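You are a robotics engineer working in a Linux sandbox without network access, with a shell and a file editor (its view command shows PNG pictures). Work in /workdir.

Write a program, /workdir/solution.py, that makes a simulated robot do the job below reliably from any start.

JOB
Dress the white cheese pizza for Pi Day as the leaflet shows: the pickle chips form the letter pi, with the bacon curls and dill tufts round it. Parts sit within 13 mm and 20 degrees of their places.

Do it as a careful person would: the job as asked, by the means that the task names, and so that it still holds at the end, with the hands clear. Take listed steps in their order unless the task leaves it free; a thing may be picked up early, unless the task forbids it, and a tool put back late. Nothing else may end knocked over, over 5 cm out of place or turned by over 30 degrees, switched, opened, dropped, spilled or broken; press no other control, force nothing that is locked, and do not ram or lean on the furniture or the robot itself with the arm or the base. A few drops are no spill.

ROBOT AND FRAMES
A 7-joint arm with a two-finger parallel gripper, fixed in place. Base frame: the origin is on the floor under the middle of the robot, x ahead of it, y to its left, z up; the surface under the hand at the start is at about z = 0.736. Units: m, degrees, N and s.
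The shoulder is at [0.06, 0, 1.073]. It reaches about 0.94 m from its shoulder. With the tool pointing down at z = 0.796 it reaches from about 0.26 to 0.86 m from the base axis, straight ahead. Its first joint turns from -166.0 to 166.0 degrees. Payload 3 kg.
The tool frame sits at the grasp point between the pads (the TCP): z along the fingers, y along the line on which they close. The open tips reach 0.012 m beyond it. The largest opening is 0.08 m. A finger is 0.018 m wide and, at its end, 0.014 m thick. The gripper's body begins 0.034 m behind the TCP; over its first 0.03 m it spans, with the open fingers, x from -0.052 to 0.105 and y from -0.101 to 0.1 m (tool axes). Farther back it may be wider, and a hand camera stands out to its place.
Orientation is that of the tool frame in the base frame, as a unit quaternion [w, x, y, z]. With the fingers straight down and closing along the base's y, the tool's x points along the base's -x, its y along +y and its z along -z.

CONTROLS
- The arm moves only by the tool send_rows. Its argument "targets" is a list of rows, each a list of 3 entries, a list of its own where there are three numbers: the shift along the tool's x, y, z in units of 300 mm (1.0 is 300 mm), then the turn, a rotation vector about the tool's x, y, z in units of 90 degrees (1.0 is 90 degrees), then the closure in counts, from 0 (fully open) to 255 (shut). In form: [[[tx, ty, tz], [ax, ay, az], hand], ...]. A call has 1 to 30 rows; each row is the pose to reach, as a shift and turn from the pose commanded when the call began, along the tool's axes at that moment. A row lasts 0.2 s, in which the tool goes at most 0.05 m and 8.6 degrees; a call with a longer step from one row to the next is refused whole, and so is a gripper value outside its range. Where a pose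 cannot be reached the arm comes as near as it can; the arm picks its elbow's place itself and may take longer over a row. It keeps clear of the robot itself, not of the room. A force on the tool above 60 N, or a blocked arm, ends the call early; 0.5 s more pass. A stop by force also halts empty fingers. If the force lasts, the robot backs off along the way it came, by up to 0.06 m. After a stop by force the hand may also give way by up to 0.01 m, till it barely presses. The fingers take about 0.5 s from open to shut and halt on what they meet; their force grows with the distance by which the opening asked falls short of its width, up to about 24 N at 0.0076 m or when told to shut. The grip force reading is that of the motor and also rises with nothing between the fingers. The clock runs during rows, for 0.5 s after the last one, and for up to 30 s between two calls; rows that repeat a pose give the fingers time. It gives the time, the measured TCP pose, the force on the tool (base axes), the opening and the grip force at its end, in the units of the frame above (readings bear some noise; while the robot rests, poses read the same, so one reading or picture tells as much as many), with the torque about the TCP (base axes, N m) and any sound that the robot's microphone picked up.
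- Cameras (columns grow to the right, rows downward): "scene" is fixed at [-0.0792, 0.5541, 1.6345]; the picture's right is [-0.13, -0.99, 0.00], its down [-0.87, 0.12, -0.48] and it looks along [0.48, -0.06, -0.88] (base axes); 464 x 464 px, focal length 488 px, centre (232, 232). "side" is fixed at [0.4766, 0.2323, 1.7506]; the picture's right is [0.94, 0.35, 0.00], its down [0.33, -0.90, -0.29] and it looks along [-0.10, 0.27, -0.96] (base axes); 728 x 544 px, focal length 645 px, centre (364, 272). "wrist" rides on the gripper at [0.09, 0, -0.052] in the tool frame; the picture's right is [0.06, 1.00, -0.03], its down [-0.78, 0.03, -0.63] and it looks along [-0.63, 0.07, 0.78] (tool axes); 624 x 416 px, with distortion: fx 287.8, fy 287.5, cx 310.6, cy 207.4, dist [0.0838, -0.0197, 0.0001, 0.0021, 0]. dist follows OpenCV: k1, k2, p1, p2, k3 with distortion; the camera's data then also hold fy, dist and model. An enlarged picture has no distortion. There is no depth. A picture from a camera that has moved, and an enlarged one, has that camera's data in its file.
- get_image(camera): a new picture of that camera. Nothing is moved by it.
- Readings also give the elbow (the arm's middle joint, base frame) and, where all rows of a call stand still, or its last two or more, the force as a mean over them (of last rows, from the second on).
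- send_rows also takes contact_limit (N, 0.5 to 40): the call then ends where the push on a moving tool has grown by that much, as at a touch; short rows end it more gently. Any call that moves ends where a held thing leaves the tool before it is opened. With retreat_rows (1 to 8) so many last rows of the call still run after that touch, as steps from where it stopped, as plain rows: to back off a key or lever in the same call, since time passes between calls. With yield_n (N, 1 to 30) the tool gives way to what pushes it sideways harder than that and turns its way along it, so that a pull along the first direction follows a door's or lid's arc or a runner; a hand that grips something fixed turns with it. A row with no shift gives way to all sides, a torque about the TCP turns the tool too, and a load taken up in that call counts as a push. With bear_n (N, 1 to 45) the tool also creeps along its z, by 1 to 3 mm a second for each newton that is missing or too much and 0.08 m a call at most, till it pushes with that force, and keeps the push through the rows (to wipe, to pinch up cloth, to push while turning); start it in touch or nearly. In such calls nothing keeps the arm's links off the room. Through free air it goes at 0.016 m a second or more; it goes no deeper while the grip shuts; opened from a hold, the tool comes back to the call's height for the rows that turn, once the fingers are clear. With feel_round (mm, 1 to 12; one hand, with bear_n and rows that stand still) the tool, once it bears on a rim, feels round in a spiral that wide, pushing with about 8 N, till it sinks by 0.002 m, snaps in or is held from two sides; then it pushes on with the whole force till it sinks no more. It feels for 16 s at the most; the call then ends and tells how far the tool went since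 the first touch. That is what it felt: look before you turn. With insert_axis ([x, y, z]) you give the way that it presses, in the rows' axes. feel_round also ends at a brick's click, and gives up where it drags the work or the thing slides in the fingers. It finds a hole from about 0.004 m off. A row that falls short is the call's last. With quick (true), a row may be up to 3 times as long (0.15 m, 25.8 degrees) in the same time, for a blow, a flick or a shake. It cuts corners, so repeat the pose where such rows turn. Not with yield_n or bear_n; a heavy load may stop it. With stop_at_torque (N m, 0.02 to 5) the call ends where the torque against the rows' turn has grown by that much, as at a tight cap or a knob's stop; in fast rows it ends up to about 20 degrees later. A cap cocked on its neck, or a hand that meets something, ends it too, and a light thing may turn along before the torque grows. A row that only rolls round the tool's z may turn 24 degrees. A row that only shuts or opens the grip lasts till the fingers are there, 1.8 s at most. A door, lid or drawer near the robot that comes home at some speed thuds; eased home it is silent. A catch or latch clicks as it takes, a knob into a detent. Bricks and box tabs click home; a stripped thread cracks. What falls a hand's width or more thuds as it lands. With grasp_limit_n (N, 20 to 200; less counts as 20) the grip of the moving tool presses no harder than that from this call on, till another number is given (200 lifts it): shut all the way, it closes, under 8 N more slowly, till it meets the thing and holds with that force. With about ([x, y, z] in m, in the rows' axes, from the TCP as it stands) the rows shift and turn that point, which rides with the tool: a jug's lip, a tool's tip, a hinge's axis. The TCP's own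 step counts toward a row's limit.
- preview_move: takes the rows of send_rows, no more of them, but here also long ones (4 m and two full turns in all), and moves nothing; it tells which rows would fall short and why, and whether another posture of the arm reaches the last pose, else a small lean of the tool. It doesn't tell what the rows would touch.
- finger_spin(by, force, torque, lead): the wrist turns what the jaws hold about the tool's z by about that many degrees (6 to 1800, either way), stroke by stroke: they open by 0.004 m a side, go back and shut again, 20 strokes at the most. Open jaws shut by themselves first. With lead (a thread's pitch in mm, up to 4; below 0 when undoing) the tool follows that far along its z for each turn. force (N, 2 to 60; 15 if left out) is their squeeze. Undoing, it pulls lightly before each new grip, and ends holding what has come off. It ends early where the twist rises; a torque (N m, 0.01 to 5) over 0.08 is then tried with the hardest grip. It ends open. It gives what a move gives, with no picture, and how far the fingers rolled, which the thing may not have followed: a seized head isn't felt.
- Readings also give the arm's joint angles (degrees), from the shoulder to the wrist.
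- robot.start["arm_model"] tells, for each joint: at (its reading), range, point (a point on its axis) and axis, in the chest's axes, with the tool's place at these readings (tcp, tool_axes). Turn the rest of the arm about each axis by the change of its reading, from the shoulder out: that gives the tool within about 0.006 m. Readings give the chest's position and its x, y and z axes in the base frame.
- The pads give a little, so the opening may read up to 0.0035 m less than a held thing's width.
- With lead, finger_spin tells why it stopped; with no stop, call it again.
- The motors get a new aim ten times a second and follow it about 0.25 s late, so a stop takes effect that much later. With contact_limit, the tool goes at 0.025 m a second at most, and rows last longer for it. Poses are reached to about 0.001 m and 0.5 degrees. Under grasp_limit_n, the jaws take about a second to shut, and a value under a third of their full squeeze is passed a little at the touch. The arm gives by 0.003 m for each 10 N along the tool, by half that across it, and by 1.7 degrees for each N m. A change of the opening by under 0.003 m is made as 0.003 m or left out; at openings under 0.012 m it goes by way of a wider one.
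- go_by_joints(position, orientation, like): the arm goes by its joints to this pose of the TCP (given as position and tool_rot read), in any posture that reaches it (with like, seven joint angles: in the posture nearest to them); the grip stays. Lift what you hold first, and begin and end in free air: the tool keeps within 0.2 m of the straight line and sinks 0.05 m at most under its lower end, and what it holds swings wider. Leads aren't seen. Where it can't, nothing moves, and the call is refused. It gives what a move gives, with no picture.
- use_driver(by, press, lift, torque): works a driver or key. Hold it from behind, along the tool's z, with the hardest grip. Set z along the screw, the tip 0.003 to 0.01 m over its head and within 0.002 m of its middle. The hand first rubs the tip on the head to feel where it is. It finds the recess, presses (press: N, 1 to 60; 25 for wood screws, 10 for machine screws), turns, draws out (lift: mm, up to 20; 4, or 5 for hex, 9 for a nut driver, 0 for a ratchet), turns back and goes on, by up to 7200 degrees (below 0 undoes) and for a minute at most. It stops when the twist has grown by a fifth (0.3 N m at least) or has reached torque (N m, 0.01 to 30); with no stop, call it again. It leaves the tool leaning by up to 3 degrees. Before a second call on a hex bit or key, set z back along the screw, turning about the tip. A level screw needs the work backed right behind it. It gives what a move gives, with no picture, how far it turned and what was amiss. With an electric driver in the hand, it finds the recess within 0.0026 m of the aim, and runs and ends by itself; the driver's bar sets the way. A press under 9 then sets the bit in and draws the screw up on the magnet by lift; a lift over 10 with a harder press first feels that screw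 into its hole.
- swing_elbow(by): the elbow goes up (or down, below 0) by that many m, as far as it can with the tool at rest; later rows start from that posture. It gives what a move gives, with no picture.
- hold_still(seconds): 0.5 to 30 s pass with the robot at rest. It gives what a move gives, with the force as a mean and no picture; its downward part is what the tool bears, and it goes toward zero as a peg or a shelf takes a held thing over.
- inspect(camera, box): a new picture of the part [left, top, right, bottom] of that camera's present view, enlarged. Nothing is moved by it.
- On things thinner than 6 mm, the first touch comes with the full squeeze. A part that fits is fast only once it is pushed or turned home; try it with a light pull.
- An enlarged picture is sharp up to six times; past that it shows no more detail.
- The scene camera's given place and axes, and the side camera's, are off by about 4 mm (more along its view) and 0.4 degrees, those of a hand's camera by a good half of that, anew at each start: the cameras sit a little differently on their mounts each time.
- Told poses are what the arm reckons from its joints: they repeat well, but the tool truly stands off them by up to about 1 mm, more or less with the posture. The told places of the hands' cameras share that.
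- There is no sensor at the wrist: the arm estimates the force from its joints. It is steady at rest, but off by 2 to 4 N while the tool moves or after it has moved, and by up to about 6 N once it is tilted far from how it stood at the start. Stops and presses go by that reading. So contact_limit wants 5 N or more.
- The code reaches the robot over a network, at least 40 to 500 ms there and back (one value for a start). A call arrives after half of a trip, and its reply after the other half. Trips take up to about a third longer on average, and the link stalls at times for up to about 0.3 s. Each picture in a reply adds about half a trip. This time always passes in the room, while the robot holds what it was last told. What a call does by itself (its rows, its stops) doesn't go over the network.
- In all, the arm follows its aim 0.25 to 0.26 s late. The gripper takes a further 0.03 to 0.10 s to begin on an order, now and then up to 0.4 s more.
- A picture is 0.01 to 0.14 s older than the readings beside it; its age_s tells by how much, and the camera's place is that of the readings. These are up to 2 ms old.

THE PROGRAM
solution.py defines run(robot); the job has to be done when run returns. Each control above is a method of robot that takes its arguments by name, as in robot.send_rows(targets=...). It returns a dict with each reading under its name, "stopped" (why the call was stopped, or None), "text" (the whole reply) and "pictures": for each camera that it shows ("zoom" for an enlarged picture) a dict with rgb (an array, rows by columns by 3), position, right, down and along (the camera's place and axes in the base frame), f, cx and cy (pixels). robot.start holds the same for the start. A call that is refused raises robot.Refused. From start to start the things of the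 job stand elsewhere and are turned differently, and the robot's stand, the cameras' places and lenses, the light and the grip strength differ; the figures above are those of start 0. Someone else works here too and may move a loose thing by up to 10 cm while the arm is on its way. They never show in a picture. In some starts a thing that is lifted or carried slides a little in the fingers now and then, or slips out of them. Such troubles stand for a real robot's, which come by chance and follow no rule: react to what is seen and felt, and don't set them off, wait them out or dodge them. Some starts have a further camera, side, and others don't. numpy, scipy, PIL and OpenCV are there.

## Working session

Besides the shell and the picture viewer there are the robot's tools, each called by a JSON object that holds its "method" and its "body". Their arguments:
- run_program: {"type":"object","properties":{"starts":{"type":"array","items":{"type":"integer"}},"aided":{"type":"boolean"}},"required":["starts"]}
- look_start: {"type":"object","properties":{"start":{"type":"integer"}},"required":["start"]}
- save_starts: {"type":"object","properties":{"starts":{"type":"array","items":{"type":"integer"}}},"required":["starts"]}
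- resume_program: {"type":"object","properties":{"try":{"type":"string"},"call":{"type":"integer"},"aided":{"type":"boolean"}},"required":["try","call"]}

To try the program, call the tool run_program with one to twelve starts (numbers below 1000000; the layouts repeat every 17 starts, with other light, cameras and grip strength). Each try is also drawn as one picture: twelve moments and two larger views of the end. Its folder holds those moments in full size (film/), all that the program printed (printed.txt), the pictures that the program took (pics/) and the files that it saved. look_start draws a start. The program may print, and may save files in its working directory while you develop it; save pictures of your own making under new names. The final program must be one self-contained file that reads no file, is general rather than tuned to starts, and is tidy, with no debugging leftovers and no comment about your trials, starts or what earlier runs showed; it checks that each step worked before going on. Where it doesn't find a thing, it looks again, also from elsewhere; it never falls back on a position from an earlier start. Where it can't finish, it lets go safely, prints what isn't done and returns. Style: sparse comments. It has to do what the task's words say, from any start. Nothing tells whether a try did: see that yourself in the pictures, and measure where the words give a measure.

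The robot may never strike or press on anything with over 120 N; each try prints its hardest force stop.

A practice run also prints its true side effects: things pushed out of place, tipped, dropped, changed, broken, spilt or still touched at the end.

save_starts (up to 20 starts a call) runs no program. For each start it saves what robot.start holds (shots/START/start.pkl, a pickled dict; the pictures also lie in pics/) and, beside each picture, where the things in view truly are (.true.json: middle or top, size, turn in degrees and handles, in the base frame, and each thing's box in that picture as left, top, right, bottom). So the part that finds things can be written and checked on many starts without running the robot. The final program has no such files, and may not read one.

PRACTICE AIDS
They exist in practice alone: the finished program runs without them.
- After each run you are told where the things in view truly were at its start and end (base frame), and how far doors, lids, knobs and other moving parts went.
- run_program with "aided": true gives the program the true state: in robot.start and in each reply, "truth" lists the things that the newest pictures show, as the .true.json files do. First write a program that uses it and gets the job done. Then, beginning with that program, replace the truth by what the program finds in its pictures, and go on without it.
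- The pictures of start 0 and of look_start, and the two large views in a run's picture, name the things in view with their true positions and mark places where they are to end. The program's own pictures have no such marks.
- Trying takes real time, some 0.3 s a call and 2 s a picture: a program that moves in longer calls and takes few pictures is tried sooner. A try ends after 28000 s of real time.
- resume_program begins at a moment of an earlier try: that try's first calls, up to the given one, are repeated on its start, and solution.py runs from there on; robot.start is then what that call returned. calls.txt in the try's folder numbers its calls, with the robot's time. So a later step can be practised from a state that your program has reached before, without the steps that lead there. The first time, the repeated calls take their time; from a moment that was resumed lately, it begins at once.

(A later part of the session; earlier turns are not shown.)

```bash
cd /workdir && cat src/b_leaf.py src/c_parts.py src/d_plan.py src/e_pizza.py
```

```text
@dataclass
class Page:
    """The leaflet's plane, from its lower left corner."""
    corner: np.ndarray
    right: np.ndarray
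    up: np.ndarray
    size: complex

    def at(self, spots):
        return self.corner + np.multiply.outer(np.real(spots), self.right) + np.multiply.outer(np.imag(spots), self.up)

    def share(self, across, up):
        return complex(across * self.size.real, up * self.size.imag)

    def distance(self, points):
        offset = points - self.corner
        nearest = np.clip(offset @ self.right, 0, self.size.real) + 1j * np.clip(offset @ self.up, 0, self.size.imag)
        return np.linalg.norm(points - self.at(nearest), axis=-1)


def find_page(view, pizza, table):
    """The bright rectangle that stands on the table nearest to the pizza."""
    def page(v):
        along = np.exp(1j * v[2])
        return Page(np.array([v[0], v[1], table]), point(along), point(1j * along * np.sin(v[3]), np.cos(v[3])), v[4] + 1j * v[5])

    def corners(v):
        return view.project(page(v).at(np.array([0, v[4], v[4] + 1j * v[5], 1j * v[5]])))

    behind = pizza + (.2 + .2j) * spin(bearing(pizza))
    guess = [behind.real, behind.imag, np.radians(bearing(pizza) - 90), .5, .4, .28]
    expected = corners(guess) - corners(guess).mean(0)
    blue = blur(view.rgb[..., 2], .8)
    found = []
    for threshold in np.percentile(blue, 98) * np.arange(.4, .99, .03):
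        for contour in cv2.findContours(opened(blue > threshold, 1).astype(np.uint8), cv2.RETR_EXTERNAL, cv2.CHAIN_APPROX_NONE)[0]:
            quad = cv2.approxPolyDP(cv2.convexHull(contour), 6, True)[:, 0]
            area = cv2.contourArea(contour)
            if len(quad) != 4 or area < .03 * blue.size or abs(area / cv2.contourArea(quad) - 1) > .04:
                continue
            quad = quad[linear_sum_assignment(-expected @ (quad - quad.mean(0)).T)[1]]
            rim = contour[:, 0].astype(np.float32)
            sides = []
            for a, b in zip(level(quad), np.roll(level(quad), -1)):
                along = (level(rim) - a) / (b - a)
                near = rim[(abs(along.imag * abs(b - a)) < 6) & (abs(along.real - .5) < .52)]
                dx, dy, x, y = cv2.fitLine(near, cv2.DIST_L1, 0, .01, .01)[:, 0]
                sides.append(np.cross([x, y, 1.], [dx, dy, 0.]))
            meets = np.cross(np.roll(sides, 1, 0), sides)
            fit = least_squares(lambda v: (corners(v) - meets[:, :2] / meets[:, 2:]).ravel(), guess)
            sheet = page(fit.x)
            if fit.cost < 8 and abs(fit.x[3]) < 1 and sheet.distance(point(pizza, table)) < .35:
                sharpness = abs(gradient(blue))[contour[:, 0, 1], contour[:, 0, 0]].mean()
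                found.append((sharpness * area / (2 + fit.cost), sheet))
    return max(found, key=lambda item: item[0])[1] if found else None


@dataclass(eq=False)
class Part:
    """A topping, or the place for one; z is the surface under it."""
    kind: str
    xy: complex
    z: float
    radius: float
    turn: float = None

    @property
    def height(self):
        return self.radius * HEIGHT_PER_RADIUS[self.kind]

    @property
    def middle(self):
        return point(self.xy, self.z + self.height * np.mean(WALL[self.kind]))


CONTRAST = {CHIP: (-.5, -1, 1), CURL: (-.5, 1.5, 0), TUFT: (-1, -1, 0)}
SOFTNESS = {CHIP: .0006, CURL: .0009, TUFT: .002}
RIDGES_PER_RADIUS = 2.3
SURE, LIKELY = .55, .4
WALL = {CHIP: (.22, .78), CURL: (.1, .9), TUFT: (.1, .45)}
RIM_CONTRAST = {CURL: (0, 1, 1), TUFT: (-.3, -1, .8)}


def likeness(view, part, half, step):
    """Spots round a part, and how well its outline fits at each (up to 1)."""
    spots = part.xy + grid(half + .025, step)
    shade = np.tensordot(CONTRAST[part.kind], tones(view.sample(point(spots, part.middle[2]))), 1)
    sigma = max(SOFTNESS[part.kind] / step, 1)
    slope = np.nan_to_num(gradient(smooth(shade, sigma))) * sigma
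    slope /= abs(slope) + .05
    normals = spin(DEGREES)
    rise = np.ptp(WALL[part.kind]) * part.height / 2
    shift = rise * view.slant(point(part.xy + part.radius * normals, part.middle[2]))
    outline = (part.radius * normals + shift * np.sign((shift / normals).real)) / step
    size = round(.025 / step)
    kernel = np.zeros((2 * size + 1,) * 2, np.complex64)
    np.add.at(kernel, tuple(np.rint([outline.imag, outline.real]).astype(int) + size), normals.conj() / 360)
    return spots, fftconvolve(slope, kernel, 'same').real


def locate(view, part, reach):
    """The part where it fits best within reach, and how well."""
    spots, fit = likeness(view, part, reach, .0003)
    fit[abs(spots - part.xy) > reach] = -1
    return replace(part, xy=spots.flat[fit.argmax()]), fit.max()


def fit_mount(views, parts, reach, slack):
    """Sets the camera's offset on its bracket, and the parts' places, so that all views agree."""
    mount = views[0].mount
    sightings = {}
    for part in parts:
        found = [(view, *locate(view, part, reach)) for view in views]
        pixels = [(view, view.project(seen.middle)) for view, seen, fit in found if fit > SURE]
        if len(pixels) > 2:
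            sightings[part] = pixels
    if len(sightings) < len(parts) / 2:
        return False

    def misses(values):
        mount[:] = values[:6]
        result = [values / np.repeat([.004, .005, slack], [3, 3, 1])]
        for part, pixels in sightings.items():
            spots = np.array([view.hit(pixel, part.middle[2] + values[6]) for view, pixel in pixels])
            weights = np.array([1000 / (view.eye[2] - part.z + .1) for view, _ in pixels])
            part.xy = np.average(spots, weights=weights ** 2)
            result.append(((spots - part.xy) * weights).view(float))
        return np.concatenate(result)

    values = least_squares(misses, np.append(mount, 0), loss='soft_l1', x_scale=.003).x
    agreed = np.median(abs(misses(values))) < 5
    for part in parts:
        part.z += values[6]
    return agreed


def ridge_evidence(colours):
    """Strength of a chip's ridges for each degree of turn; colours(spots) takes spots in radii."""
    spots = grid(1, .04)
    inside = abs(spots) < .85
    across = np.multiply.outer(spin(-np.arange(180)), spots[inside]).real
    green = np.log(colours(spots)[..., 1] + 4)
    evidence = np.zeros(180)
    for frequency in (RIDGES_PER_RADIUS, 2 * RIDGES_PER_RADIUS):
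        detail = np.nan_to_num(green - blur(green, 7.5 / frequency)) * (1 - (abs(spots) / .85) ** 4)
        power = abs(np.exp(2j * np.pi * frequency * across) @ detail[inside]) ** 2
        evidence += power / (np.median(power) + 1e-9)
    return evidence


def fringe(colours, contrast):
    """Angular spectrum of a part's ragged rim, taken round its own middle."""
    rays = polar(np.linspace(.56, 1.44, 45))
    middle = 0
    for _ in range(3):
        shade = smooth(np.tensordot(contrast, tones(colours(middle + rays)), 1), .7)
        body = np.median(np.nan_to_num(shade[:, :6]))
        shade = np.nan_to_num(shade, nan=body)
        ground = ndimage.median_filter(np.median(shade[:, -6:], 1), 15, mode='wrap')[:, None]
        ink = (shade - ground) / np.maximum(body - ground, .2)
        rim = .02 * np.clip((ink[:, 8:-6] - .25) / .2, 0, 1).sum(1)
        clear = ndimage.minimum_filter1d(body - ground[:, 0], 31, mode='wrap') > .5 * np.median(body - ground)
        if clear.any():
            rim = np.interp(DEGREES, DEGREES[clear], rim[clear], period=360)
        middle += 2 * np.mean(rim * spin(DEGREES))
    spectrum = np.fft.rfft(rim)[:40] * np.clip((np.arange(40) - 1) / 8, 0, 1)
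    return spectrum / (np.linalg.norm(spectrum) + 1e-9)


def complexion(view, part):
    """Logarithmic colours of a part's core, rim and near side."""
    spots = grid(1, .1)
    top = view.sample(point(part.xy + part.radius * spots, part.z + .7 * part.height))
    near = -np.sign(view.slant(part.middle)) * spin(40 * spots.real)
    side = view.sample(point(part.xy + .9 * part.radius * near, part.z + part.height * (.45 + .15 * spots.imag)))
    return np.log(4 + np.array([top[abs(spots) < .35].mean(0), top[abs(abs(spots) - .55) < .15].mean(0), side.mean((0, 1))]))


def kind_by_colour(colours, white):
    red, green, _ = colours[:2].mean(0) - np.log(4 + white)
    return CURL if red - green > .27 else CHIP if red > -.65 else TUFT


@dataclass
class Board:
    xy: complex
    size: complex
    turn: float
    white: np.ndarray

    def depth(self, xy):
        """How far spots lie inside the edge."""
        local = (xy - self.xy) * spin(-self.turn)
        return np.minimum(self.size.real / 2 - abs(local.real), self.size.imag / 2 - abs(local.imag))


def find_boards(view, centre, z):
    """White rectangles that lie flat within reach, each with how well it fills its frame."""
    step = .002
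    spots = centre + grid(.36, step)
    rgb = view.sample(point(spots, z))
    _, red, yellow = tones(rgb)
    warmth = smooth(red + yellow, .7)
    for threshold in np.arange(0, .7, .04):
        mask = opened(warmth < threshold, 2).astype(np.uint8)
        for contour in cv2.findContours(mask, cv2.RETR_EXTERNAL, cv2.CHAIN_APPROX_SIMPLE)[0]:
            middle, size, turn = cv2.minAreaRect(contour)
            board = Board(spots[0, 0] + step * complex(*middle), step * complex(*size), turn, None)
            if min(size) * step < .07 or max(size) * step > .34 or abs(board.xy - level(SHOULDER)) > .9:
                continue
            fill = cv2.contourArea(contour) / np.prod(size)
            if fill > .84:
                yield fill, replace(board, white=np.nanmedian(rgb[board.depth(spots) > 0], 0))


PLAN_PANEL = (.82, .21)
STEP_ICONS = ((.623, .854), (.946, .854), (.303, .41))


def read_order(view, page):
    """The kinds in the order of the icons on the leaflet's steps."""
    colours = [view.sample(page.at(page.share(*icon) + grid(.005, .001))).mean((0, 1)) for icon in STEP_ICONS]
    light, red, _ = tones(np.array(colours))
    curl = red.argmax()
    chip = max(set(range(3)) - {curl}, key=lambda i: colours[i][1])
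    return [CURL if i == curl else CHIP if i == chip else TUFT for i in range(3)]


class Plan:
    """The drawing "from above": the crust's outline and the places, in pizza radii."""

    def __init__(self, view, page):
        self.view, self.page = view, page
        self.centre, self.scale = page.share(*PLAN_PANEL), page.size.real / 8
        spots = grid(1.3, .01)
        yellow = blur(np.nan_to_num(tones(self.colours(spots))[2]), 1.5)
        paper, dough = np.median(yellow[abs(abs(spots) - 1.2) < .05]), np.median(yellow[abs(spots) < .8])
        drawn = ndimage.binary_fill_holes(yellow > .6 * paper + .4 * dough)
        discs = [b for b in blobs(opened(drawn, 10), 2e4, 4.5e4) if b[len(b) // 2, len(b) // 2]]
        if not discs:
            raise Trouble('no plan was found on the leaflet')
        self.centre += self.scale * spots[discs[0]].mean()
        self.scale *= .01 * np.sqrt(discs[0].sum() / np.pi)

        rays = polar(np.linspace(.93, 1.07, 100))
        rise = ndimage.gaussian_filter(self.colours(rays)[..., 2], (.5, 3), order=(0, 1), mode=('wrap', 'nearest'))
        rim = ndimage.median_filter(abs(rays[0])[np.nan_to_num(rise).argmax(1)], 3, mode='wrap')
        self.outline = ndimage.gaussian_filter1d(rim / rim.mean(), .7, mode='wrap')
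        self.scale *= rim.mean()
        self.places = self.read_places()
        if {p.kind for p in self.places} != set(KINDS):
            raise Trouble('the plan on the leaflet could not be read')
        self.ridges = sum(map(ridge_evidence, self.glyphs(CHIP))).argmax()
        self.fringes = {kind: np.mean([fringe(glyph, (-1, 0, 0)) for glyph in self.glyphs(kind)], 0) for kind in (CURL, TUFT)}

    def colours(self, spots):
        return self.view.sample(self.page.at(self.centre + self.scale * spots))

    def read_places(self):
        step = .003
        spots = grid(.8, step)
        rgb = blur(np.nan_to_num(self.colours(spots)), 1)
        dough = np.median(rgb[abs(spots) < .8], 0)
        yellow = tones(rgb / dough * 150)[2]
        ink = ndimage.binary_fill_holes(rgb[..., 0] < .75 * dough[0]) & (abs(spots) < .8)
        depth = blur(ndimage.distance_transform_edt(ink), 1) * step
        places, cores = [], {}
        for peak in peaks(depth, 20, .045):
            reach = abs(spots - spots[peak]) / depth[peak]
            green = np.median(yellow[reach < .7]) > .05
            body = ink & (reach < (1.06 if green else 1.45))
            places.append(Part(CHIP, spots[body].mean(), 0, step * np.sqrt(body.sum() / np.pi)))
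            if not green:
                cores[places[-1]] = rgb[abs(reach - .4) < .1].mean() / rgb[abs(reach - .7) < .12].mean()
        # Both dark glyphs are rings; the tuft's has the paler core.
        for place, core in cores.items():
            place.kind = TUFT if 2 * core > min(cores.values()) + max(cores.values()) else CURL
        return places

    def glyphs(self, kind):
        return [lambda spots, p=p: self.colours(p.xy + p.radius * spots) for p in self.places if p.kind == kind]

    def turn_evidence(self, kind, colours):
        """How well a part fits its glyph, for each degree that the glyph is turned."""
        if kind == CHIP:
            return np.roll(ridge_evidence(colours), -self.ridges)
        return np.fft.irfft(fringe(colours, RIM_CONTRAST[kind]) * self.fringes[kind].conj(), 360) * 180


@dataclass
class Pizza:
    """z is the height of the cheese."""
    xy: complex
    z: float
    radius: float = .14
    turn: float = 0.

    def at(self, spots):
        return self.xy + self.radius * spin(self.turn) * spots

    def within(self, xy):
        return (xy - self.xy) / (self.radius * spin(self.turn))


def find_pizza(view, z):
    """The middle of the best pale disc in a brown ring, and its score."""
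    step = .005
    spots = grid(1, step)
    _, red, yellow = tones(view.sample(point(spots, z)))
    slope = np.nan_to_num(gradient(blur(red + yellow, 1)))
    slope /= abs(slope) + .02
    normals = spin(np.arange(48) * 7.5)
    votes = [np.maximum((slope / n).real - 1.5 * abs((slope / n).imag), 0) for n in normals]
    score = np.max([sum(np.roll(v, (-round(r * n.imag), -round(r * n.real)), (0, 1)) for v, n in zip(votes, normals))
                    for r in np.arange(.093, .135, step) / step], 0) / len(normals)
    return spots.flat[score.argmax()], score.max()


def fit_pizza(view, pizza, outline):
    """Lays the leaflet's crust outline on a view from above; gives the pizza and its lead over other turns."""
    step, growth = .0007, .004
    spots = grid(.19, step)
    field = edges(view.sample(point(pizza.xy + spots, pizza.z)), 1, 4)
    field = np.dstack([field.real, field.imag]).astype(np.float32)
    radii = .115 * np.exp(growth * np.arange(96))
    rays = (polar(radii) - spots[0, 0]) / step
    curve = outline * spin(DEGREES)
    normals = np.angle((np.roll(curve, -1) - np.roll(curve, 1)) / (1j * curve))
    offsets = wrap(np.arange(96), 96) - np.log(outline)[:, None] / growth
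    pattern = np.fft.fft2(np.maximum(1 - abs(offsets), 0) * np.exp(2j * normals)[:, None]).conj()
    # Only the crust's waves count, so that the plate's round rim does not.
    pattern *= 1 - np.exp(-(wrap(DEGREES)[:, None] / 4) ** 2)

    def scores(shift):
        seen = level(remap(field, rays + shift / step)) * spin(-2 * DEGREES)[:, None]
        return np.fft.ifft2(np.fft.fft2(seen) * pattern).real[:, 12:-12]

    shift = 0
    for half, pitch in ((.012, .0012), (.0012, .0003)):
        shift = max((shift + grid(half, pitch)).flat, key=lambda s: scores(s).max())
    score = scores(shift)
    turn, size = np.unravel_index(score.argmax(), score.shape)
    lead = score.max() / score[abs(wrap(DEGREES - turn)) > 8].max()
    return Pizza(pizza.xy + shift, pizza.z, radii[size + 12], float(turn)), lead


def freckles(view, spots, z):
    """The browned specks of the cheese, free of light and shade."""
    _, red, yellow = tones(view.sample(point(spots, z)))
    step = abs(spots[0, 1] - spots[0, 0])
    detail = np.nan_to_num(smooth(red + yellow, .0008 / step) - smooth(red + yellow, .004 / step))
    return np.clip(detail, -.1, .1)


def cheese_height(first, second, pizza):
    """The height at which two views of the cheese agree, and how well."""
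    spots = pizza.xy + grid(.055, .0007)
    heights = pizza.z + np.arange(-.012, .012, .0003)
    fits = [np.corrcoef(freckles(first, spots, z).flat, freckles(second, spots, z).flat)[0, 1] for z in heights]
    return heights[np.argmax(fits)], max(fits)
```

```bash
cd /workdir && cat src/z_debug.py build.py show.py util.py t14.py t13.py x_head.py; ls runs | tail -30
```

```text
# ---- development wrapper ----
import pickle, sys, time, traceback
_run = run
_LOG = []
_F = open('trace.txt', 'w')
def _fmt(v):
    if isinstance(v, Part): return f"<{v.kind.split()[1]} {v.xy.real:.4f},{v.xy.imag:.4f} z{v.z:.4f} t{None if v.turn is None else round(float(v.turn))}>"
    if isinstance(v, Pizza): return f"<pizza {v.xy.real:.4f},{v.xy.imag:.4f} z{v.z:.4f} R{v.radius:.4f} t{v.turn}>"
    if isinstance(v, View): return f"V{getattr(v, 'n', '')}"
    if isinstance(v, (tuple, list)): return '(' + ' '.join(map(_fmt, v[:5])) + ')'
    if isinstance(v, (float, complex, np.number, np.ndarray)): return np.array2string(np.round(v, 4), suppress_small=True)
    if isinstance(v, (Job, Arm)): return ''
    return str(v)[:40]
def _say(*a): print(*a, file=_F, flush=True)
def _trace(owner, name, enter=False):
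    f = getattr(owner, name)
    def g(*a, **k):
        s = ' '.join(map(_fmt, a))
        if enter: _say(f"> {name} {s} @{a[0].arm.reply['clock']:.0f}s")
        r = f(*a, **k)
        _say(f'  {name} {"" if enter else s} -> {_fmt(r)}' + (f' {_fmt(a[0].pizza)}' if name.startswith('measure') else '') + (f' parts {[sum(p.kind == q for p in a[0].parts) for q in KINDS]} unknown {sum(p.turn is None for p in a[0].parts)} boards {len(a[0].boards)} mount {_fmt(a[0].arm.mount)}' if name == 'survey' else ''))
        return r
    setattr(owner, name, g)
for _n in ('carry', 'set_aside', 'examine', 'review', 'put_back'): _trace(Job, _n, True)
for _n in ('find_pizza', 'measure_pizza', 'measure_cheese', 'survey', 'pick', 'pizza_stayed', 'in_hand', 'is_free', 'spot_is_free'):
    if hasattr(Job, _n): _trace(Job, _n)
_trace(Arm, 'touch')
_look = Arm.look
def _look2(self, points=None):
    v = _look(self, points); v.n = len(_LOG)
    fr = sys._getframe(1)
    while fr.f_code.co_name.startswith('look'): fr = fr.f_back
    loc = {k: dict(vars(x)) for k, x in fr.f_locals.items() if isinstance(x, Part)}
    _LOG.append(dict(where=fr.f_code.co_name, rgb=v.rgb.astype(np.uint8), eye=v.eye, axes=v.axes, focal=v.focal, centre=v.centre, pose=self.pose, hand=self.hand, loc=loc, truth=self.robot.truth, held=bool(_JOB[0].held), width=self.reply['width'], force=self.reply['grip_force']))
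    return v
Arm.look = _look2
_locate = locate
def locate(view, part, reach):
    r = _locate(view, part, reach); w = sys._getframe(1).f_code.co_name
    if w not in ('sight', 'fit_mount', 'turn_of'): _say(f'    locate[{w}] V{view.n} fit {r[1]:.2f} off {(r[0].xy - part.xy) * 1e3:.1f}')
    return r
_JOB = []
_init = Job.__init__
def _init2(self, robot):
    _JOB.append(self); _init(self, robot)
Job.__init__ = _init2
class _Robot:
    def __init__(self, robot):
        self.r = robot; self.start = robot.start; self.Refused = robot.Refused; self.truth = None; self.n = 0
    def __getattr__(self, name):
        def call(**k):
            self.n += 1
            try: r = getattr(self.r, name)(**k)
            except self.Refused as e:
                _say('    REFUSED', name, e); raise
            if 'truth' in r and r.get('pictures'): self.truth = r['truth']
            if name in ('send_rows', 'go_by_joints'):
                who = sys._getframe(2).f_code.co_name
                odd = [l for l in r['text'].split('\n') if l.split(':')[0] not in ('clock', 'position', 'tool_rot', 'contact_force', 'mean force', 'torque', 'width', 'grip_force', 'joint angles', 'elbow', 'chest position', 'chest axes', "joints allow a turn about the tool's z of")]
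                if r['stopped'] or odd or who == 'set_hand' or name != 'send_rows' or np.linalg.norm(r['contact_force']) > 8:
                    _say(f"    #{self.n} {who} w{r['width']*1e3:.1f}/{80*(1-_JOB[0].arm.hand/255):.1f} f{r['grip_force']} F{np.round(r['contact_force'])} q{np.round(r['joint angles']).astype(int)}", 'ODD' * bool(odd), str(odd)[:150] * bool(odd))
            return r
        return call
def run(robot):
    t0 = time.time()
    try: _run(_Robot(robot))
    finally:
        j = _JOB[0]
        end = dict(mount=j.arm.mount, board_z=j.board_z, pizza=vars(j.pizza), parts=[vars(p) for p in j.parts], places=[vars(j.place(d)) for d in j.steps], boards=[vars(b) for b in j.boards])
        if 'truth' in robot.start: end['truth'] = robot.get_image(camera='scene')['truth']; end['truth0'] = robot.start['truth']
        pickle.dump((_LOG, end), open('log.pkl', 'wb'))
        _say(f'real {time.time() - t0:.0f}s cpu {time.process_time():.0f}s')
import glob,sys
s=''.join(open(f).read() for f in sorted(glob.glob('/workdir/src/[a-y]_*.py')))
open('/workdir/sol.py','w').write(s)
if len(sys.argv)>1:
    open('/workdir/solution.py','w').write(s+(open('/workdir/src/z_debug.py').read() if sys.argv[1]=='debug' else ''))
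import sys,pickle,glob,cv2,numpy as np
from util import sheet
def load(run):
    f=sorted(glob.glob(f'/workdir/runs/*{run}/log.pkl'))[-1]
    return pickle.load(open(f,'rb'))
def view(l,mount):
    import sol
    v=sol.View.__new__(sol.View); v.rgb=l['rgb'].astype(np.float32); v.eye=l['eye']; v.axes=l['axes']; v.focal=l['focal']; v.centre=l['centre']; v.mount=np.array(mount); return v
if __name__=='__main__':
    L,end=load(sys.argv[1]); idx=[int(a) for a in sys.argv[2].split(',')]
    W=int(sys.argv[3]) if len(sys.argv)>3 else 420
    ims=[]
    for i in idx:
        im=L[i]["rgb"]; im=(255*np.clip(im/np.percentile(im,99),0,1)**.6).astype(np.uint8) if len(sys.argv)>5 else im; s=W/max(im.shape[:2]); ims.append(cv2.resize(im,None,fx=s,fy=s,interpolation=cv2.INTER_AREA))
    sheet(ims,min(len(ims),int(sys.argv[4]) if len(sys.argv)>4 else 3),'/workdir/v/show.png',[f"{i} {L[i]['where']}" for i in idx])
import pickle,json,glob,cv2,numpy as np
def start(s): return pickle.load(open(f'/workdir/shots/{s}/start.pkl','rb'))
def truth(s):
    c={}
    for f in sorted(glob.glob(f'/workdir/shots/{s}/pics/*.true.json')):
        for t in json.load(open(f))['things']: c[(t['name'],tuple(t['centre']))]=t
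    return list(c.values())
def load(p):
    j=json.load(open(p[:-4]+'.json'))
    for k in ('position','right','down','along'): j[k]=np.array(j[k])
    j['rgb']=cv2.imread(p)[:,:,::-1].copy()
    return j
def proj(c,P):
    d=np.asarray(P,float)-c['position']
    z=d@c['along']; x=d@c['right']/z; y=d@c['down']/z
    if 'dist' in c:
        k1,k2,p1,p2,k3=c['dist']; r=x*x+y*y; g=1+k1*r+k2*r*r+k3*r**3
        x,y=x*g+2*p1*x*y+p2*(r+2*x*x),y*g+p1*(r+2*y*y)+2*p2*x*y
    return np.stack([x*c['f']+c['cx'],y*c.get('fy',c['f'])+c['cy']],-1)
def rect(c,o,u,v,w,h):
    X,Y=np.meshgrid(np.arange(w)-w/2+.5,np.arange(h)-h/2+.5)
    P=np.asarray(o)+X[...,None]*np.asarray(u)+Y[...,None]*np.asarray(v)
    m=(proj(c,P)-0.5).astype(np.float32)
    return cv2.remap(c['rgb'],m[...,0],m[...,1],cv2.INTER_LINEAR)
def sheet(ims,n,path,labels=None):
    H=max(i.shape[0] for i in ims);W=max(i.shape[1] for i in ims)
    ims=[np.ascontiguousarray(np.pad(np.clip(i if i.ndim==3 else np.dstack([i]*3),0,255).astype(np.uint8),((0,H-i.shape[0]),(0,W-i.shape[1]),(0,0)))) for i in ims]
    if labels is not None:
        for i,l in zip(ims,labels): cv2.putText(i,str(l),(4,18),0,0.6,(0,255,255),2)
    while len(ims)%n: ims.append(ims[0]*0)
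    cv2.imwrite(path,np.vstack([np.hstack(ims[i:i+n]) for i in range(0,len(ims),n)])[:,:,::-1])
def ray(c,uv):
    uv=np.asarray(uv,float)
    x=(uv[...,0]-c['cx'])/c['f'];y=(uv[...,1]-c['cy'])/c.get('fy',c['f'])
    if 'dist' in c:
        q=cv2.undistortPoints(np.stack([x,y],-1).reshape(-1,1,2),np.eye(3),np.array(c['dist'])).reshape(uv.shape);x,y=q[...,0],q[...,1]
    d=c['along']+x[...,None]*c['right']+y[...,None]*c['down']
    return d/np.linalg.norm(d,axis=-1,keepdims=True)
def onz(c,uv,z):
    d=ray(c,uv);return c['position']+d*((z-c['position'][2])/d[...,2])[...,None]
def tri(obs):
    A=np.zeros((3,3));b=np.zeros(3)
    for c,uv in obs:
        d=ray(c,uv);M=np.eye(3)-np.outer(d,d);A+=M;b+=M@c['position']
    return np.linalg.solve(A,b)
def getlog(s):
    f=glob.glob(f'/workdir/runs/01[23]_start{s}/log.pkl')[0]
    L=pickle.load(open(f,'rb')); D={}
    for l in L[:-1]: D.setdefault(l[0],[]).append(l)
    return D,L[-1][1]
import util,pickle,numpy as np,sol,inspect,sys
from sol import *
from show import load,view
L,end=load(sys.argv[1]); m=end['mount']; pz=Pizza(**end['pizza'])
def parts(l): return [Part(t['name'],complex(*t['centre'][:2]),pz.z,t['size'][0]/2) for t in l['truth'] if abs(t['foot_top_z'][0]-pz.z)<.004]
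for ref in (16,17):
    before=view(L[ref],m); out=[]
    for i,l in enumerate(L):
        if l['where']=='carry' and l['held'] and l['loc']['goal']['z']>.75:
            v=view(l,m); xy=l['loc']['goal']['xy']; step=.0008
            spots=xy+grid(.04,step); bare=abs(pz.within(spots))<.72
            for p in parts(l): bare&=abs(spots-p.xy-v.slant(p.middle)*p.height/2)>p.radius+.008
            far=xy+grid(.064,step)
            wide=freckles(before,far,pz.z)*(abs(pz.within(far))<.72)
            fit=cv2.matchTemplate(wide,freckles(v,spots,pz.z),cv2.TM_CCORR_NORMED,mask=bare.astype(np.float32))
            g=grid(.024,step); fit=np.nan_to_num(fit)
            out.append(f"{fit[abs(g)<.004].max():.2f}/{fit[abs(g)>.005].max():.2f}@{abs(g.flat[fit.argmax()])*1e3:.1f}")
    print(ref,*out)
import util,pickle,numpy as np,sol,inspect
from sol import *
from show import load,view
M=pickle.load(open('mounts.pkl','rb'));PL=pickle.load(open('plans.pkl','rb'))
S={CURL:[],TUFT:[],'bad':[],'flip':[]}
for s in range(17,33):
    D,info=util.getlog(s);t=info['truth'];zb=info['zb'];pl=PL[s]
    R=t[0]['size'][0]/2/.0921
    for l in D['down']:
        v=View(l[1]);v.mount=M[s];X=l[4]
        tr=[x for x in t if np.allclose(x['centre'],X)]
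        k=CURL if tr else TUFT
        p,q=locate(v,Part(k,complex(level(X)),zb,(np.mean([q.radius for q in pl.places if q.kind==k])-.0042)*R),.02)
        if q>.5: S[k].append((v,p,pl,tr[0]['yaw'] if tr else None))
m=load('017_start33')[1]['mount']
for l in load('022_start33')[0][:6]: S['bad'].append((view(l,m),Part(**l['part']),PL[17],159))
for l in load('023_start33')[0][9:50:6]: S['flip'].append((view(l,m),Part(**l['part']),PL[17],None))
def test(keys):
  for k in keys:
    out=[]
    for v,p,pl,y in S[k]:
        f=sol.fringe(lambda g:v.sample(point(p.xy+p.radius*g,p.z+p.height*(.9 if p.kind==CURL else .5))),sol.RIM_CONTRAST[p.kind])
        e=np.fft.irfft(f*pl.fringes[p.kind].conj(),360)*180; b=np.fft.irfft(f*pl.fringes[p.kind],360)*180
        a=e.argmax();sec=e[abs(wrap(np.arange(360)-a))>15].max()
        out.append(f"{e.max()*100:.0f}/{sec*100:.0f}/{b.max()*100:.0f}"+('X' if y is not None and abs(wrap(a-y))>8 else ''))
    print(k,*sorted(out))
if __name__=='__main__': test(S)

import pickle
LOG = []
def setup(robot):
    r0 = dict(robot.hold_still(seconds=.5)); r0['pictures'] = robot.get_image(camera='wrist')['pictures']
    class R: 
        start = r0; Refused = robot.Refused
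        def __getattr__(s, n): return getattr(robot, n)
    arm = Arm(R()); arm.mount[:] = [3.31733981e-03,-2.06989730e-03,-9.32328142e-04,-2.81525354e-03,-8.77899907e-05,-5.39854682e-04]
    return arm
def shot(arm, name):
    v = arm.look(arm.pose[:3] + np.array([[0, y, z] for y in (-.024, .024) for z in (-.012, .024)]) @ arm.axes.T)
    LOG.append(dict(rgb=v.rgb.astype(np.uint8), where=f"{name} {arm.reply['width']*1e3:.1f}/{arm.reply['grip_force']}", eye=v.eye, axes=v.axes, focal=v.focal, centre=v.centre, pose=arm.pose))
    pickle.dump((LOG, {}), open('log.pkl', 'wb'))
012_start22
012_start23
012_start24
012_start25
012_start26
012_start27
012_start28
013_start29
013_start30
013_start31
013_start32
013_start33
014_start33
015_start33
016_start33
017_start33
018_start33
019_start33
020_start33
021_start33
022_start33
023_start33
024_start33
025_start33
026_start33
027_start33
028_start33
029_start33
030_start33
031_start33
```

```bash
cd /workdir && cat x_grip2.py; ls runs/017_start33; cat runs/017_start33/trace.txt | head -80
```

```text
OUT = open('trace.txt', 'w')
def say(*a): print(*a, file=OUT, flush=True)
def top(arm, part):
    arm.hand = 0
    for k in range(3):
        arm.go(arm.facing(part.middle, part.middle + .17 * UP, bearing(part.xy) + (45 if abs(part.xy) < .74 else 150), 14))
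        v = arm.look_round(part.xy, part.z, .05)
        old = part.xy
        part, fit = locate(v, part, .03)
        if abs(part.xy - old) < .012: break
    f = fringe(lambda s: v.sample(point(part.xy + part.radius * s, part.z + part.height * .5)), RIM_CONTRAST[TUFT])
    a = np.fft.irfft(f * REF.conj(), 360) * 180; b = np.fft.irfft(f * REF, 360) * 180
    LOG.append(dict(rgb=v.rgb.astype(np.uint8), where=f'top {a.max():.2f} {b.max():.2f}', eye=v.eye, axes=v.axes, focal=v.focal, centre=v.centre, pose=arm.pose, part=dict(vars(part))))
    part.turn = float((a if a.max() > b.max() else b).argmax())
    return part, fit, a.max(), b.max()
def down(arm, at, step=.004):
    arm.send([(p, arm.hand) for p in arm.route([at], step)], contact_limit=5)

H = np.array([0, 0, .045, 0, 0])

def gp(xy, z, gap, yaw, tilt):
    lean = spin(abs(tilt))
    tip = max(gap / 1000, .0015 + .009 * lean.imag)
    axis = attitude(yaw, tilt)[:, 2]
    return np.r_[point(xy, z + tip + .003 * lean.real) - .009 * axis, yaw, tilt]
def hov(at):
    axis = attitude(*at[3:])[:, 2]
    return at + np.r_[axis * .04 / axis[2], 0, 0]

def tr(robot, xy):
    T = robot.inspect(camera='wrist', box=[300, 200, 340, 240])['truth']
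    return min(T, key=lambda t: abs(complex(*t['centre'][:2]) - xy))
def run(robot):
    arm = setup(robot)
    for kind, home, r, trials in ((CHIP, .238+.563j, .0137, CH), (CURL, .622+.308j, .0112, CU)):
        part = Part(kind, home, .74155, r)
        arm.rise(.85); arm.go(pose(home, .85, 60))
        for w, gap, d in trials:
            t0 = tr(robot, home)
            yaw = 70 + wrap(t0['yaw'] + d - 70, 180)
            arm.hand = closure(.037)
            arm.go(hov(gp(part.xy, part.z, gap, yaw, 0)))
            part, fit = locate(arm.look_round(part.xy, part.z, .06), part, .012)
            at = pose(part.xy, part.z + .012 + gap / 1000, yaw)
            arm.go(at, step=.01)
            arm.hand = closure(w / 1000); arm.send([(arm.pose, arm.hand)] * 3, grasp_limit_n=20)
            s1 = f"{arm.reply['width']*1e3:.1f}/{arm.reply['grip_force']}"
            to = pose(home, at[2], yaw + 20)
            arm.go(hov(at), step=.01); arm.go(hov(to))
            shot(arm, f'd{d} w{w}'); t1 = tr(robot, home)
            arm.go(to + [0, 0, .001, 0, 0], step=.006)
            arm.hand = closure(.0325); arm.send([(arm.pose, arm.hand)] * 3)
            arm.go(hov(to), step=.01)
            t2 = tr(robot, home)
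            say(f"V{len(LOG)-1} g{gap} {LOG[-1]['where']} tilt {t1['tilt']} dz {(t1['centre'][2]-t0['centre'][2]-.04)*1e3:.0f} off {abs(complex(*t2['centre'][:2]) - home)*1e3:.0f} dt {wrap(t2['yaw'] - t0['yaw'] - 20):.0f} {t2['tilt'] or ''}")
calls.txt
film
film.png
log.pkl
pics
printed.txt
solution.py
trace.txt
    #1 find_pizza w80.0/80.0 f0.1 F[ 0.  2. -0.] q[ 47 -34   1 133   1  73  -1]  
  find_pizza  -> <pizza 0.5100,0.5150 z0.7650 R0.1400 t0.0>
  measure_pizza  -> V4 <pizza 0.5012,0.5147 z0.7650 R0.1480 t353.0>
  survey  -> None parts [13, 3, 3] unknown 19 boards 2 mount [0. 0. 0. 0. 0. 0.]
    #27 touch w4.0/4.7 f0.1 F[0. 1. 2.] q[ 53  70  36  65 -42  57 -74] ODD ["stopped in row 5: the force on the tool changed by as much as was asked; the commanded pose now lies on the row's line, as far along as the tool got
    #29 touch w4.0/4.7 f0.7 F[ 1. -1.  0.] q[ 54  70  36  65 -42  57 -74] ODD ["stopped in row 10: the force on the tool changed by as much as was asked; the commanded pose now lies on the row's line, as far along as the tool go
  touch  0.2409+0.7329j 0.7478 -> 0.7415
  measure_cheese  -> None <pizza 0.5012,0.5147 z0.7627 R0.1480 t353.0>
  measure_pizza  -> V16 <pizza 0.4997,0.5112 z0.7627 R0.1486 t353.0>
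    #39 stand_back w80.0/80.0 f0.1 F[-1.  0. -1.] q[ 48 -32   1 129   1  75   0]  
  survey  -> None parts [13, 3, 3] unknown 7 boards 2 mount [ 0.0033 -0.0021 -0.0009 -0.0028 -0.0001 -0.0005]
> carry  <chip 0.2379,0.5626 z0.7416 t154> <chip 0.4733,0.5591 z0.7627 t353> (0.113 97.456 116.456 0) @80s
    locate[pick] V20 fit 0.74 off -0.6+0.9j
    #47 set_hand w25.5/25.1 f2.6 F[ 1. -0.  1.] q[ 64  38   8 116 -11  26 -18]  
    locate[pick] V21 fit 0.09 off 2.1+3.9j
  pick  <chip 0.2379,0.5626 z0.7416 t154> 97.456 0 -> True
  pizza_stayed  V22 0.4733+0.5591j -> True
    #54 set_hand w31.7/32.0 f0.0 F[0. 1. 0.] q[ 44  50  11  89 -11  42 -57]  
    locate[carry] V23 fit 0.61 off 0.3+0.9j
  carry  -> True
> carry  <chip 0.1885,0.5880 z0.7416 t107> <chip 0.4726,0.5271 z0.7627 t353> (0.4934 42.676 108.676 0) @101s
    locate[pick] V24 fit 0.79 off 0.0+0.0j
    #60 set_hand w25.3/25.1 f3.1 F[ 1. -0.  1.] q[ 78  39   0 113   0  27  35]  
    locate[pick] V25 fit 0.11 off 1.8+4.8j
  pick  <chip 0.1885,0.5880 z0.7416 t107> 42.676 0 -> True
  pizza_stayed  V26 0.4726+0.5271j -> True
    #67 set_hand w32.3/32.0 f0.1 F[0. 2. 1.] q[ 44  45   8  98 -10  37 -51]  
    locate[carry] V27 fit 0.46 off 0.6-3.0j
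  carry  -> True
> carry  <chip 0.1432,0.6139 z0.7416 t166> <chip 0.5048,0.5552 z0.7627 t353> (0.2578 172.284 179.284 0) @120s
    locate[pick] V28 fit 0.75 off -0.3+0.6j
    #73 set_hand w24.8/25.1 f0.3 F[ 1. -0.  1.] q[ 61  44  21 108 -27  33 -73]  
    locate[pick] V29 fit 0.17 off -2.4+4.2j
  pick  <chip 0.1432,0.6139 z0.7416 t166> 172.284 0 -> True
  pizza_stayed  V30 0.5048+0.5552j -> True
    #80 set_hand w31.9/32.0 f0.2 F[1. 1. 0.] q[  34   54   21   84  -24   46 -116]  
    locate[carry] V31 fit 0.55 off -0.6+0.3j
  carry  -> True
> carry  <chip 0.1001,0.6415 z0.7416 t54> <chip 0.5365,0.5516 z0.7627 t353> (0.5704 71.4237 10.4237 0) @140s
    locate[pick] V32 fit 0.75 off 0.3-0.9j
    #86 set_hand w24.9/25.1 f0.7 F[-0.  1.  2.] q[ 82  44   4 104  -6  32  18]  
    locate[pick] V33 fit 0.14 off -2.1-2.7j
  pick  <chip 0.1001,0.6415 z0.7416 t54> 71.4237 0 -> True
  pizza_stayed  V34 0.5365+0.5516j -> True
    #93 set_hand w31.9/32.0 f0.1 F[ 2.  0. -0.] q[56 55 -8 78  9 47 34]  
    locate[carry] V35 fit 0.56 off 1.5+0.0j
  carry  -> True
> carry  <chip 0.2634,0.6110 z0.7416 t113> <chip 0.5294,0.5202 z0.7627 t353> (0.4807 31.5891 91.5891 0) @160s
    locate[pick] V36 fit 0.72 off 0.3+0.3j
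    #99 set_hand w25.2/25.1 f1.5 F[-0. -0. -1.] q[ 75  44  -3 103   5  33  37]  
    locate[pick] V37 fit 0.09 off 4.8+2.1j
  pick  <chip 0.2634,0.6110 z0.7416 t113> 31.5891 0 -> True
  pizza_stayed  V38 0.5294+0.5202j -> True
    #106 set_hand w32.2/32.0 f0.1 F[ 2. -0.  0.] q[ 44  50   5  88  -6  42 -40]  
    locate[carry] V39 fit 0.47 off -0.9-1.2j
  carry  -> True
> carry  <chip 0.2180,0.6351 z0.7416 t147> <chip 0.4418,0.5629 z0.7627 t353> (0.2114 131.0319 157.0319 0) @179s
    locate[pick] V40 fit 0.76 off -0.3+0.0j
    #112 set_hand w25.1/25.1 f0.5 F[ 1.  0. -0.] q[ 62  47  14 100 -18  36 -44]  
    locate[pick] V41 fit 0.18 off -3.9-0.6j
  pick  <chip 0.2180,0.6351 z0.7416 t147> 131.0319 0 -> True
  pizza_stayed  V42 0.4418+0.5629j -> True
    #119 set_hand w32.2/32.0 f0.1 F[-0.  1.  1.] q[ 40  49  18  93 -20  41 -89]  
    locate[carry] V43 fit 0.51 off 0.6+0.6j
  carry  -> True
> carry  <chip 0.1707,0.6603 z0.7416 t169> <chip 0.5682,0.5476 z0.7627 t353> (0.182 160.4866 164.4866 0) @197s
    locate[pick] V44 fit 0.73 off -0.3+0.3j
    #125 set_hand w25.2/25.1 f1.0 F[2. 1. 2.] q[ 63  50  19  95 -23  39 -66]  
    locate[pick] V45 fit 0.15 off 1.5-5.1j
  pick  <chip 0.1707,0.6603 z0.7416 t169> 160.4866 0 -> True
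  pizza_stayed  V46 0.5682+0.5476j -> True
    #132 set_hand w31.9/32.0 f0.1 F[1. 1. 1.] q[  35   60   18   71  -20   51 -108]  
    locate[carry] V47 fit 0.56 off 0.6+0.6j
  carry  -> True
> carry  <chip 0.1253,0.6903 z0.7416 t172> <chip 0.4665,0.4946 z0.7627 t353> (0.0496 89.5965 90.5965 0) @215s
    locate[pick] V48 fit 0.76 off -0.3+0.3j
    #138 set_hand w25.2/25.1 f1.5 F[0. 1. 2.] q[ 77  52   9  89 -10  40   1]  
    locate[pick] V49 fit 0.11 off 2.7-2.1j
  pick  <chip 0.1253,0.6903 z0.7416 t172> 89.5965 0 -> True
  pizza_stayed  V50 0.4665+0.4946j -> True
```

View /workdir/start0/pics/000_scene.png

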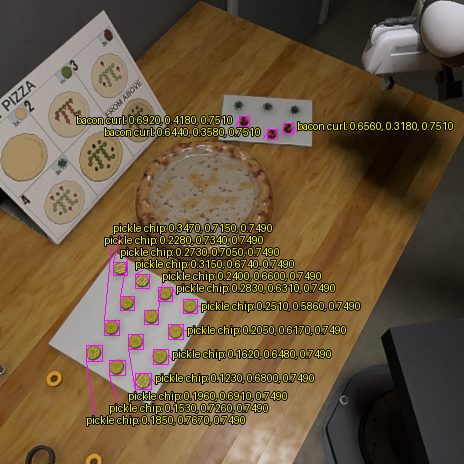

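```bash
cd /workdir && python show.py 017_start33 44,45,46,47,74,75,76,77,78 400 3 && sed -n 80,200p runs/017_start33/trace.txt | cut -c1-170 | grep -v "pizza_stayed\|-> True" | head -90
```

```text
    #145 set_hand w32.2/32.0 f0.1 F[ 0. -0.  1.] q[ 46  41   5 105  -6  34 -36]  
    locate[carry] V51 fit 0.56 off 0.6-1.2j
> carry  <chip 0.2917,0.6572 z0.7416 t50> <chip 0.5256,0.4886 z0.7627 t353> (0.2985 130.5839 73.5839 0) @234s
    locate[pick] V52 fit 0.79 off -1.5+0.3j
    #151 set_hand w25.5/25.1 f1.2 F[ 0. -0.  1.] q[ 60  53  13  88 -16  42 -51]  
    locate[pick] V53 fit 0.20 off 1.2+4.5j
    #158 set_hand w31.5/32.0 f0.0 F[ 0.  1. -0.] q[ 45  46   1  96  -2  39 -26]  
    locate[carry] V55 fit 0.49 off -0.3-0.9j
> carry  <chip 0.2460,0.6827 z0.7416 t155> <chip 0.5259,0.4564 z0.7627 t353> (0.1231 89.7633 107.7633 0) @252s
    locate[pick] V56 fit 0.69 off -0.3+0.9j
    #164 set_hand w25.0/25.1 f9.5 F[0. 1. 0.] q[ 69  54   7  84  -8  42 -11]  
    locate[pick] V57 fit 0.14 off 3.6-4.5j
    #171 set_hand w32.0/32.0 f0.1 F[1. 0. 2.] q[ 37  43   8 102 -10  36 -58]  
    locate[carry] V59 fit 0.46 off 0.3+0.9j
> carry  <chip 0.1977,0.7070 z0.7416 t150> <chip 0.4189,0.5412 z0.7627 t353> (3.804 163.9826 186.9826 0) @271s
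    locate[pick] V60 fit 0.75 off -0.9-0.3j
    #177 set_hand w25.2/25.1 f0.5 F[-0.  0.  2.] q[ 63  58  20  80 -24  46 -73] ODD ['stopped in row 6: the held thing left the tool; the commanded pose is now the measur
    #178 set_hand w25.2/25.1 f0.9 F[-0.  0.  2.] q[ 63  58  20  80 -24  46 -73]  
    locate[pick] V61 fit 0.20 off -0.3+3.9j
    #185 set_hand w32.3/32.0 f0.1 F[1. 0. 0.] q[  34   46   24  102  -28   38 -113]  
    locate[carry] V63 fit 0.47 off 0.3+0.9j
> carry  <chip 0.1512,0.7346 z0.7416 t86> <chip 0.4553,0.4654 z0.7627 t353> (0.5096 157.9221 64.9221 0) @290s
    locate[pick] V64 fit 0.77 off -0.6+0.0j
    #191 set_hand w24.8/25.1 f8.9 F[0. 0. 0.] q[ 68  62  20  72 -24  50 -64]  
    locate[pick] V65 fit 0.13 off 5.4+2.1j
    #198 set_hand w31.7/32.0 f0.1 F[0. 1. 0.] q[ 47  38   2 112  -3  30 -14]  
    locate[carry] V67 fit 0.44 off -0.3-0.6j
> examine  <chip 0.3181,0.7036 z0.7415 tNone> @309s
    locate[examine] V70 fit 0.91 off -0.6-1.8j
> carry  <chip 0.3175,0.7018 z0.7415 t23> <chip 0.5542,0.4424 z0.7627 t353> (0.2701 164.8525 134.8525 0) @317s
    locate[pick] V71 fit 0.76 off -0.9+0.3j
    #210 set_hand w25.0/25.1 f2.1 F[1. 0. 0.] q[ 58  63  17  69 -20  51 -86]  
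    locate[pick] V72 fit 0.13 off 3.3-0.9j
    #217 set_hand w32.0/32.0 f0.0 F[ 1. -0.  0.] q[ 34  45   9  99 -10  37 -87]  
    locate[carry] V74 fit 0.51 off 1.2+0.6j
> examine  <curl 0.6233,0.3096 z0.7415 tNone> @334s
    locate[examine] V75 fit 0.86 off -0.6-1.5j
> carry  <curl 0.6227,0.3081 z0.7415 t1> <curl 0.4254,0.4835 z0.7627 t353> (0.326 163.7056 155.7056 0) @336s
    locate[pick] V76 fit 0.80 off -0.9+0.6j
    #225 set_hand w22.2/21.3 f2.9 F[2. 1. 1.] q[  17   45   12  104  -16   33 -125]  
    locate[pick] V77 fit 0.10 off 0.6-2.1j
    #232 set_hand w28.3/28.2 f0.1 F[ 1. -0.  1.] q[ 39  38  14 113 -16  31 -92]  
    locate[carry] V79 fit 0.74 off 1.2+1.2j
> examine  <curl 0.6611,0.3495 z0.7415 tNone> @353s
    locate[examine] V80 fit 0.86 off -0.9-0.9j
> carry  <curl 0.6602,0.3486 z0.7415 t305> <curl 0.5103,0.5939 z0.7627 t353> (0.2483 60.1483 108.1483 0) @356s
    locate[pick] V81 fit 0.79 off 0.0+1.2j
    #240 set_hand w22.4/21.3 f4.8 F[ 0. -0.  2.] q[ 34  52  -4  89   5  40 -33]  
    locate[pick] V82 fit 0.07 off 3.0+4.8j
    #247 set_hand w28.3/28.2 f0.1 F[1. 1. 1.] q[ 49  58   6  72  -7  50 -52]  
    locate[carry] V84 fit 0.65 off 0.9+1.5j
> examine  <curl 0.7331,0.4206 z0.7415 tNone> @375s
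    locate[examine] V85 fit 0.85 off -1.2-1.5j
> set_aside  <curl 0.7319,0.4191 z0.7415 t5> @378s
> carry  <curl 0.7319,0.4191 z0.7415 t5> <curl 0.6098,0.3146 z0.7415 tNone> (2.3442 76.9565 74.7829 7) @378s
    locate[pick] V86 fit 0.70 off -0.6+1.2j
    #255 set_hand w22.3/21.3 f3.9 F[1. 0. 0.] q[ 29  70   3  55   3  51 -49]  
    locate[pick] V87 fit 0.09 off -3.6-3.3j
    #262 set_hand w28.4/28.2 f0.0 F[1. 1. 1.] q[ 26  42   4 110   7  24 -52]  
    locate[carry] V89 fit 0.79 off 0.0-0.9j
> carry  <curl 0.6098,0.3137 z0.7415 t3> <curl 0.5781,0.4792 z0.7627 t353> (1.3962 19.7122 9.8858 0) @397s
    locate[pick] V90 fit 0.83 off 0.6-0.3j
    #268 set_hand w22.1/21.3 f3.4 F[1. 1. 0.] q[ 41  44 -11 105  15  32   0]  
    locate[pick] V91 fit 0.07 off -0.6+5.7j
    #275 set_hand w28.3/28.2 f0.1 F[ 0. -0.  0.] q[ 53  52 -12  86  14  44  25]  
    locate[carry] V93 fit 0.80 off 0.0+0.3j
> examine  <tuft 0.6587,0.2778 z0.7415 tNone> @414s
    locate[examine] V94 fit 0.89 off -1.8-1.2j
> set_aside  <tuft 0.6569,0.2766 z0.7415 t159> @417s
> carry  <tuft 0.6569,0.2766 z0.7415 t159> <tuft 0.6098,0.3146 z0.7415 tNone> (0.0246 69.866 74.7829 0) @417s
    locate[pick] V95 fit 0.87 off 0.0+1.2j
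    #283 set_hand w20.4/20.4 f0.2 F[0. 0. 0.] q[ 28  46  -4  99   5  34 -48]  
    locate[pick] V96 fit 0.06 off 5.7+0.3j
    #290 set_hand w27.4/27.3 f0.2 F[1. 1. 1.] q[ 32  43  -3 106   4  31 -47]  
    locate[carry] V98 fit 0.87 off 0.0+0.6j
> set_aside  <tuft 0.6098,0.3152 z0.7415 t164> @434s
> carry  <tuft 0.6098,0.3152 z0.7415 t164> <tuft 0.6098,0.3146 z0.7415 tNone> (0.0002 74.83 74.7829 0) @434s
    locate[pick] V99 fit 0.87 off -0.3+0.0j
    #296 set_hand w20.4/20.4 f0.1 F[ 1. -0.  1.] q[ 32  43  -2 106   3  30 -47]  
    locate[pick] V100 fit 0.49 off -5.7+1.8j
    #301 go w20.5/20.4 f0.4 F[-1.  1. 10.] q[ 33  42  -3 106   4  32 -48]  
    #302 go w20.6/20.4 f0.7 F[-2.  1. 22.] q[ 33  42  -3 106   4  32 -48]  
    #303 go w20.5/20.4 f0.0 F[ 0.  1. 28.] q[ 33  42  -3 106   4  32 -48]  
```

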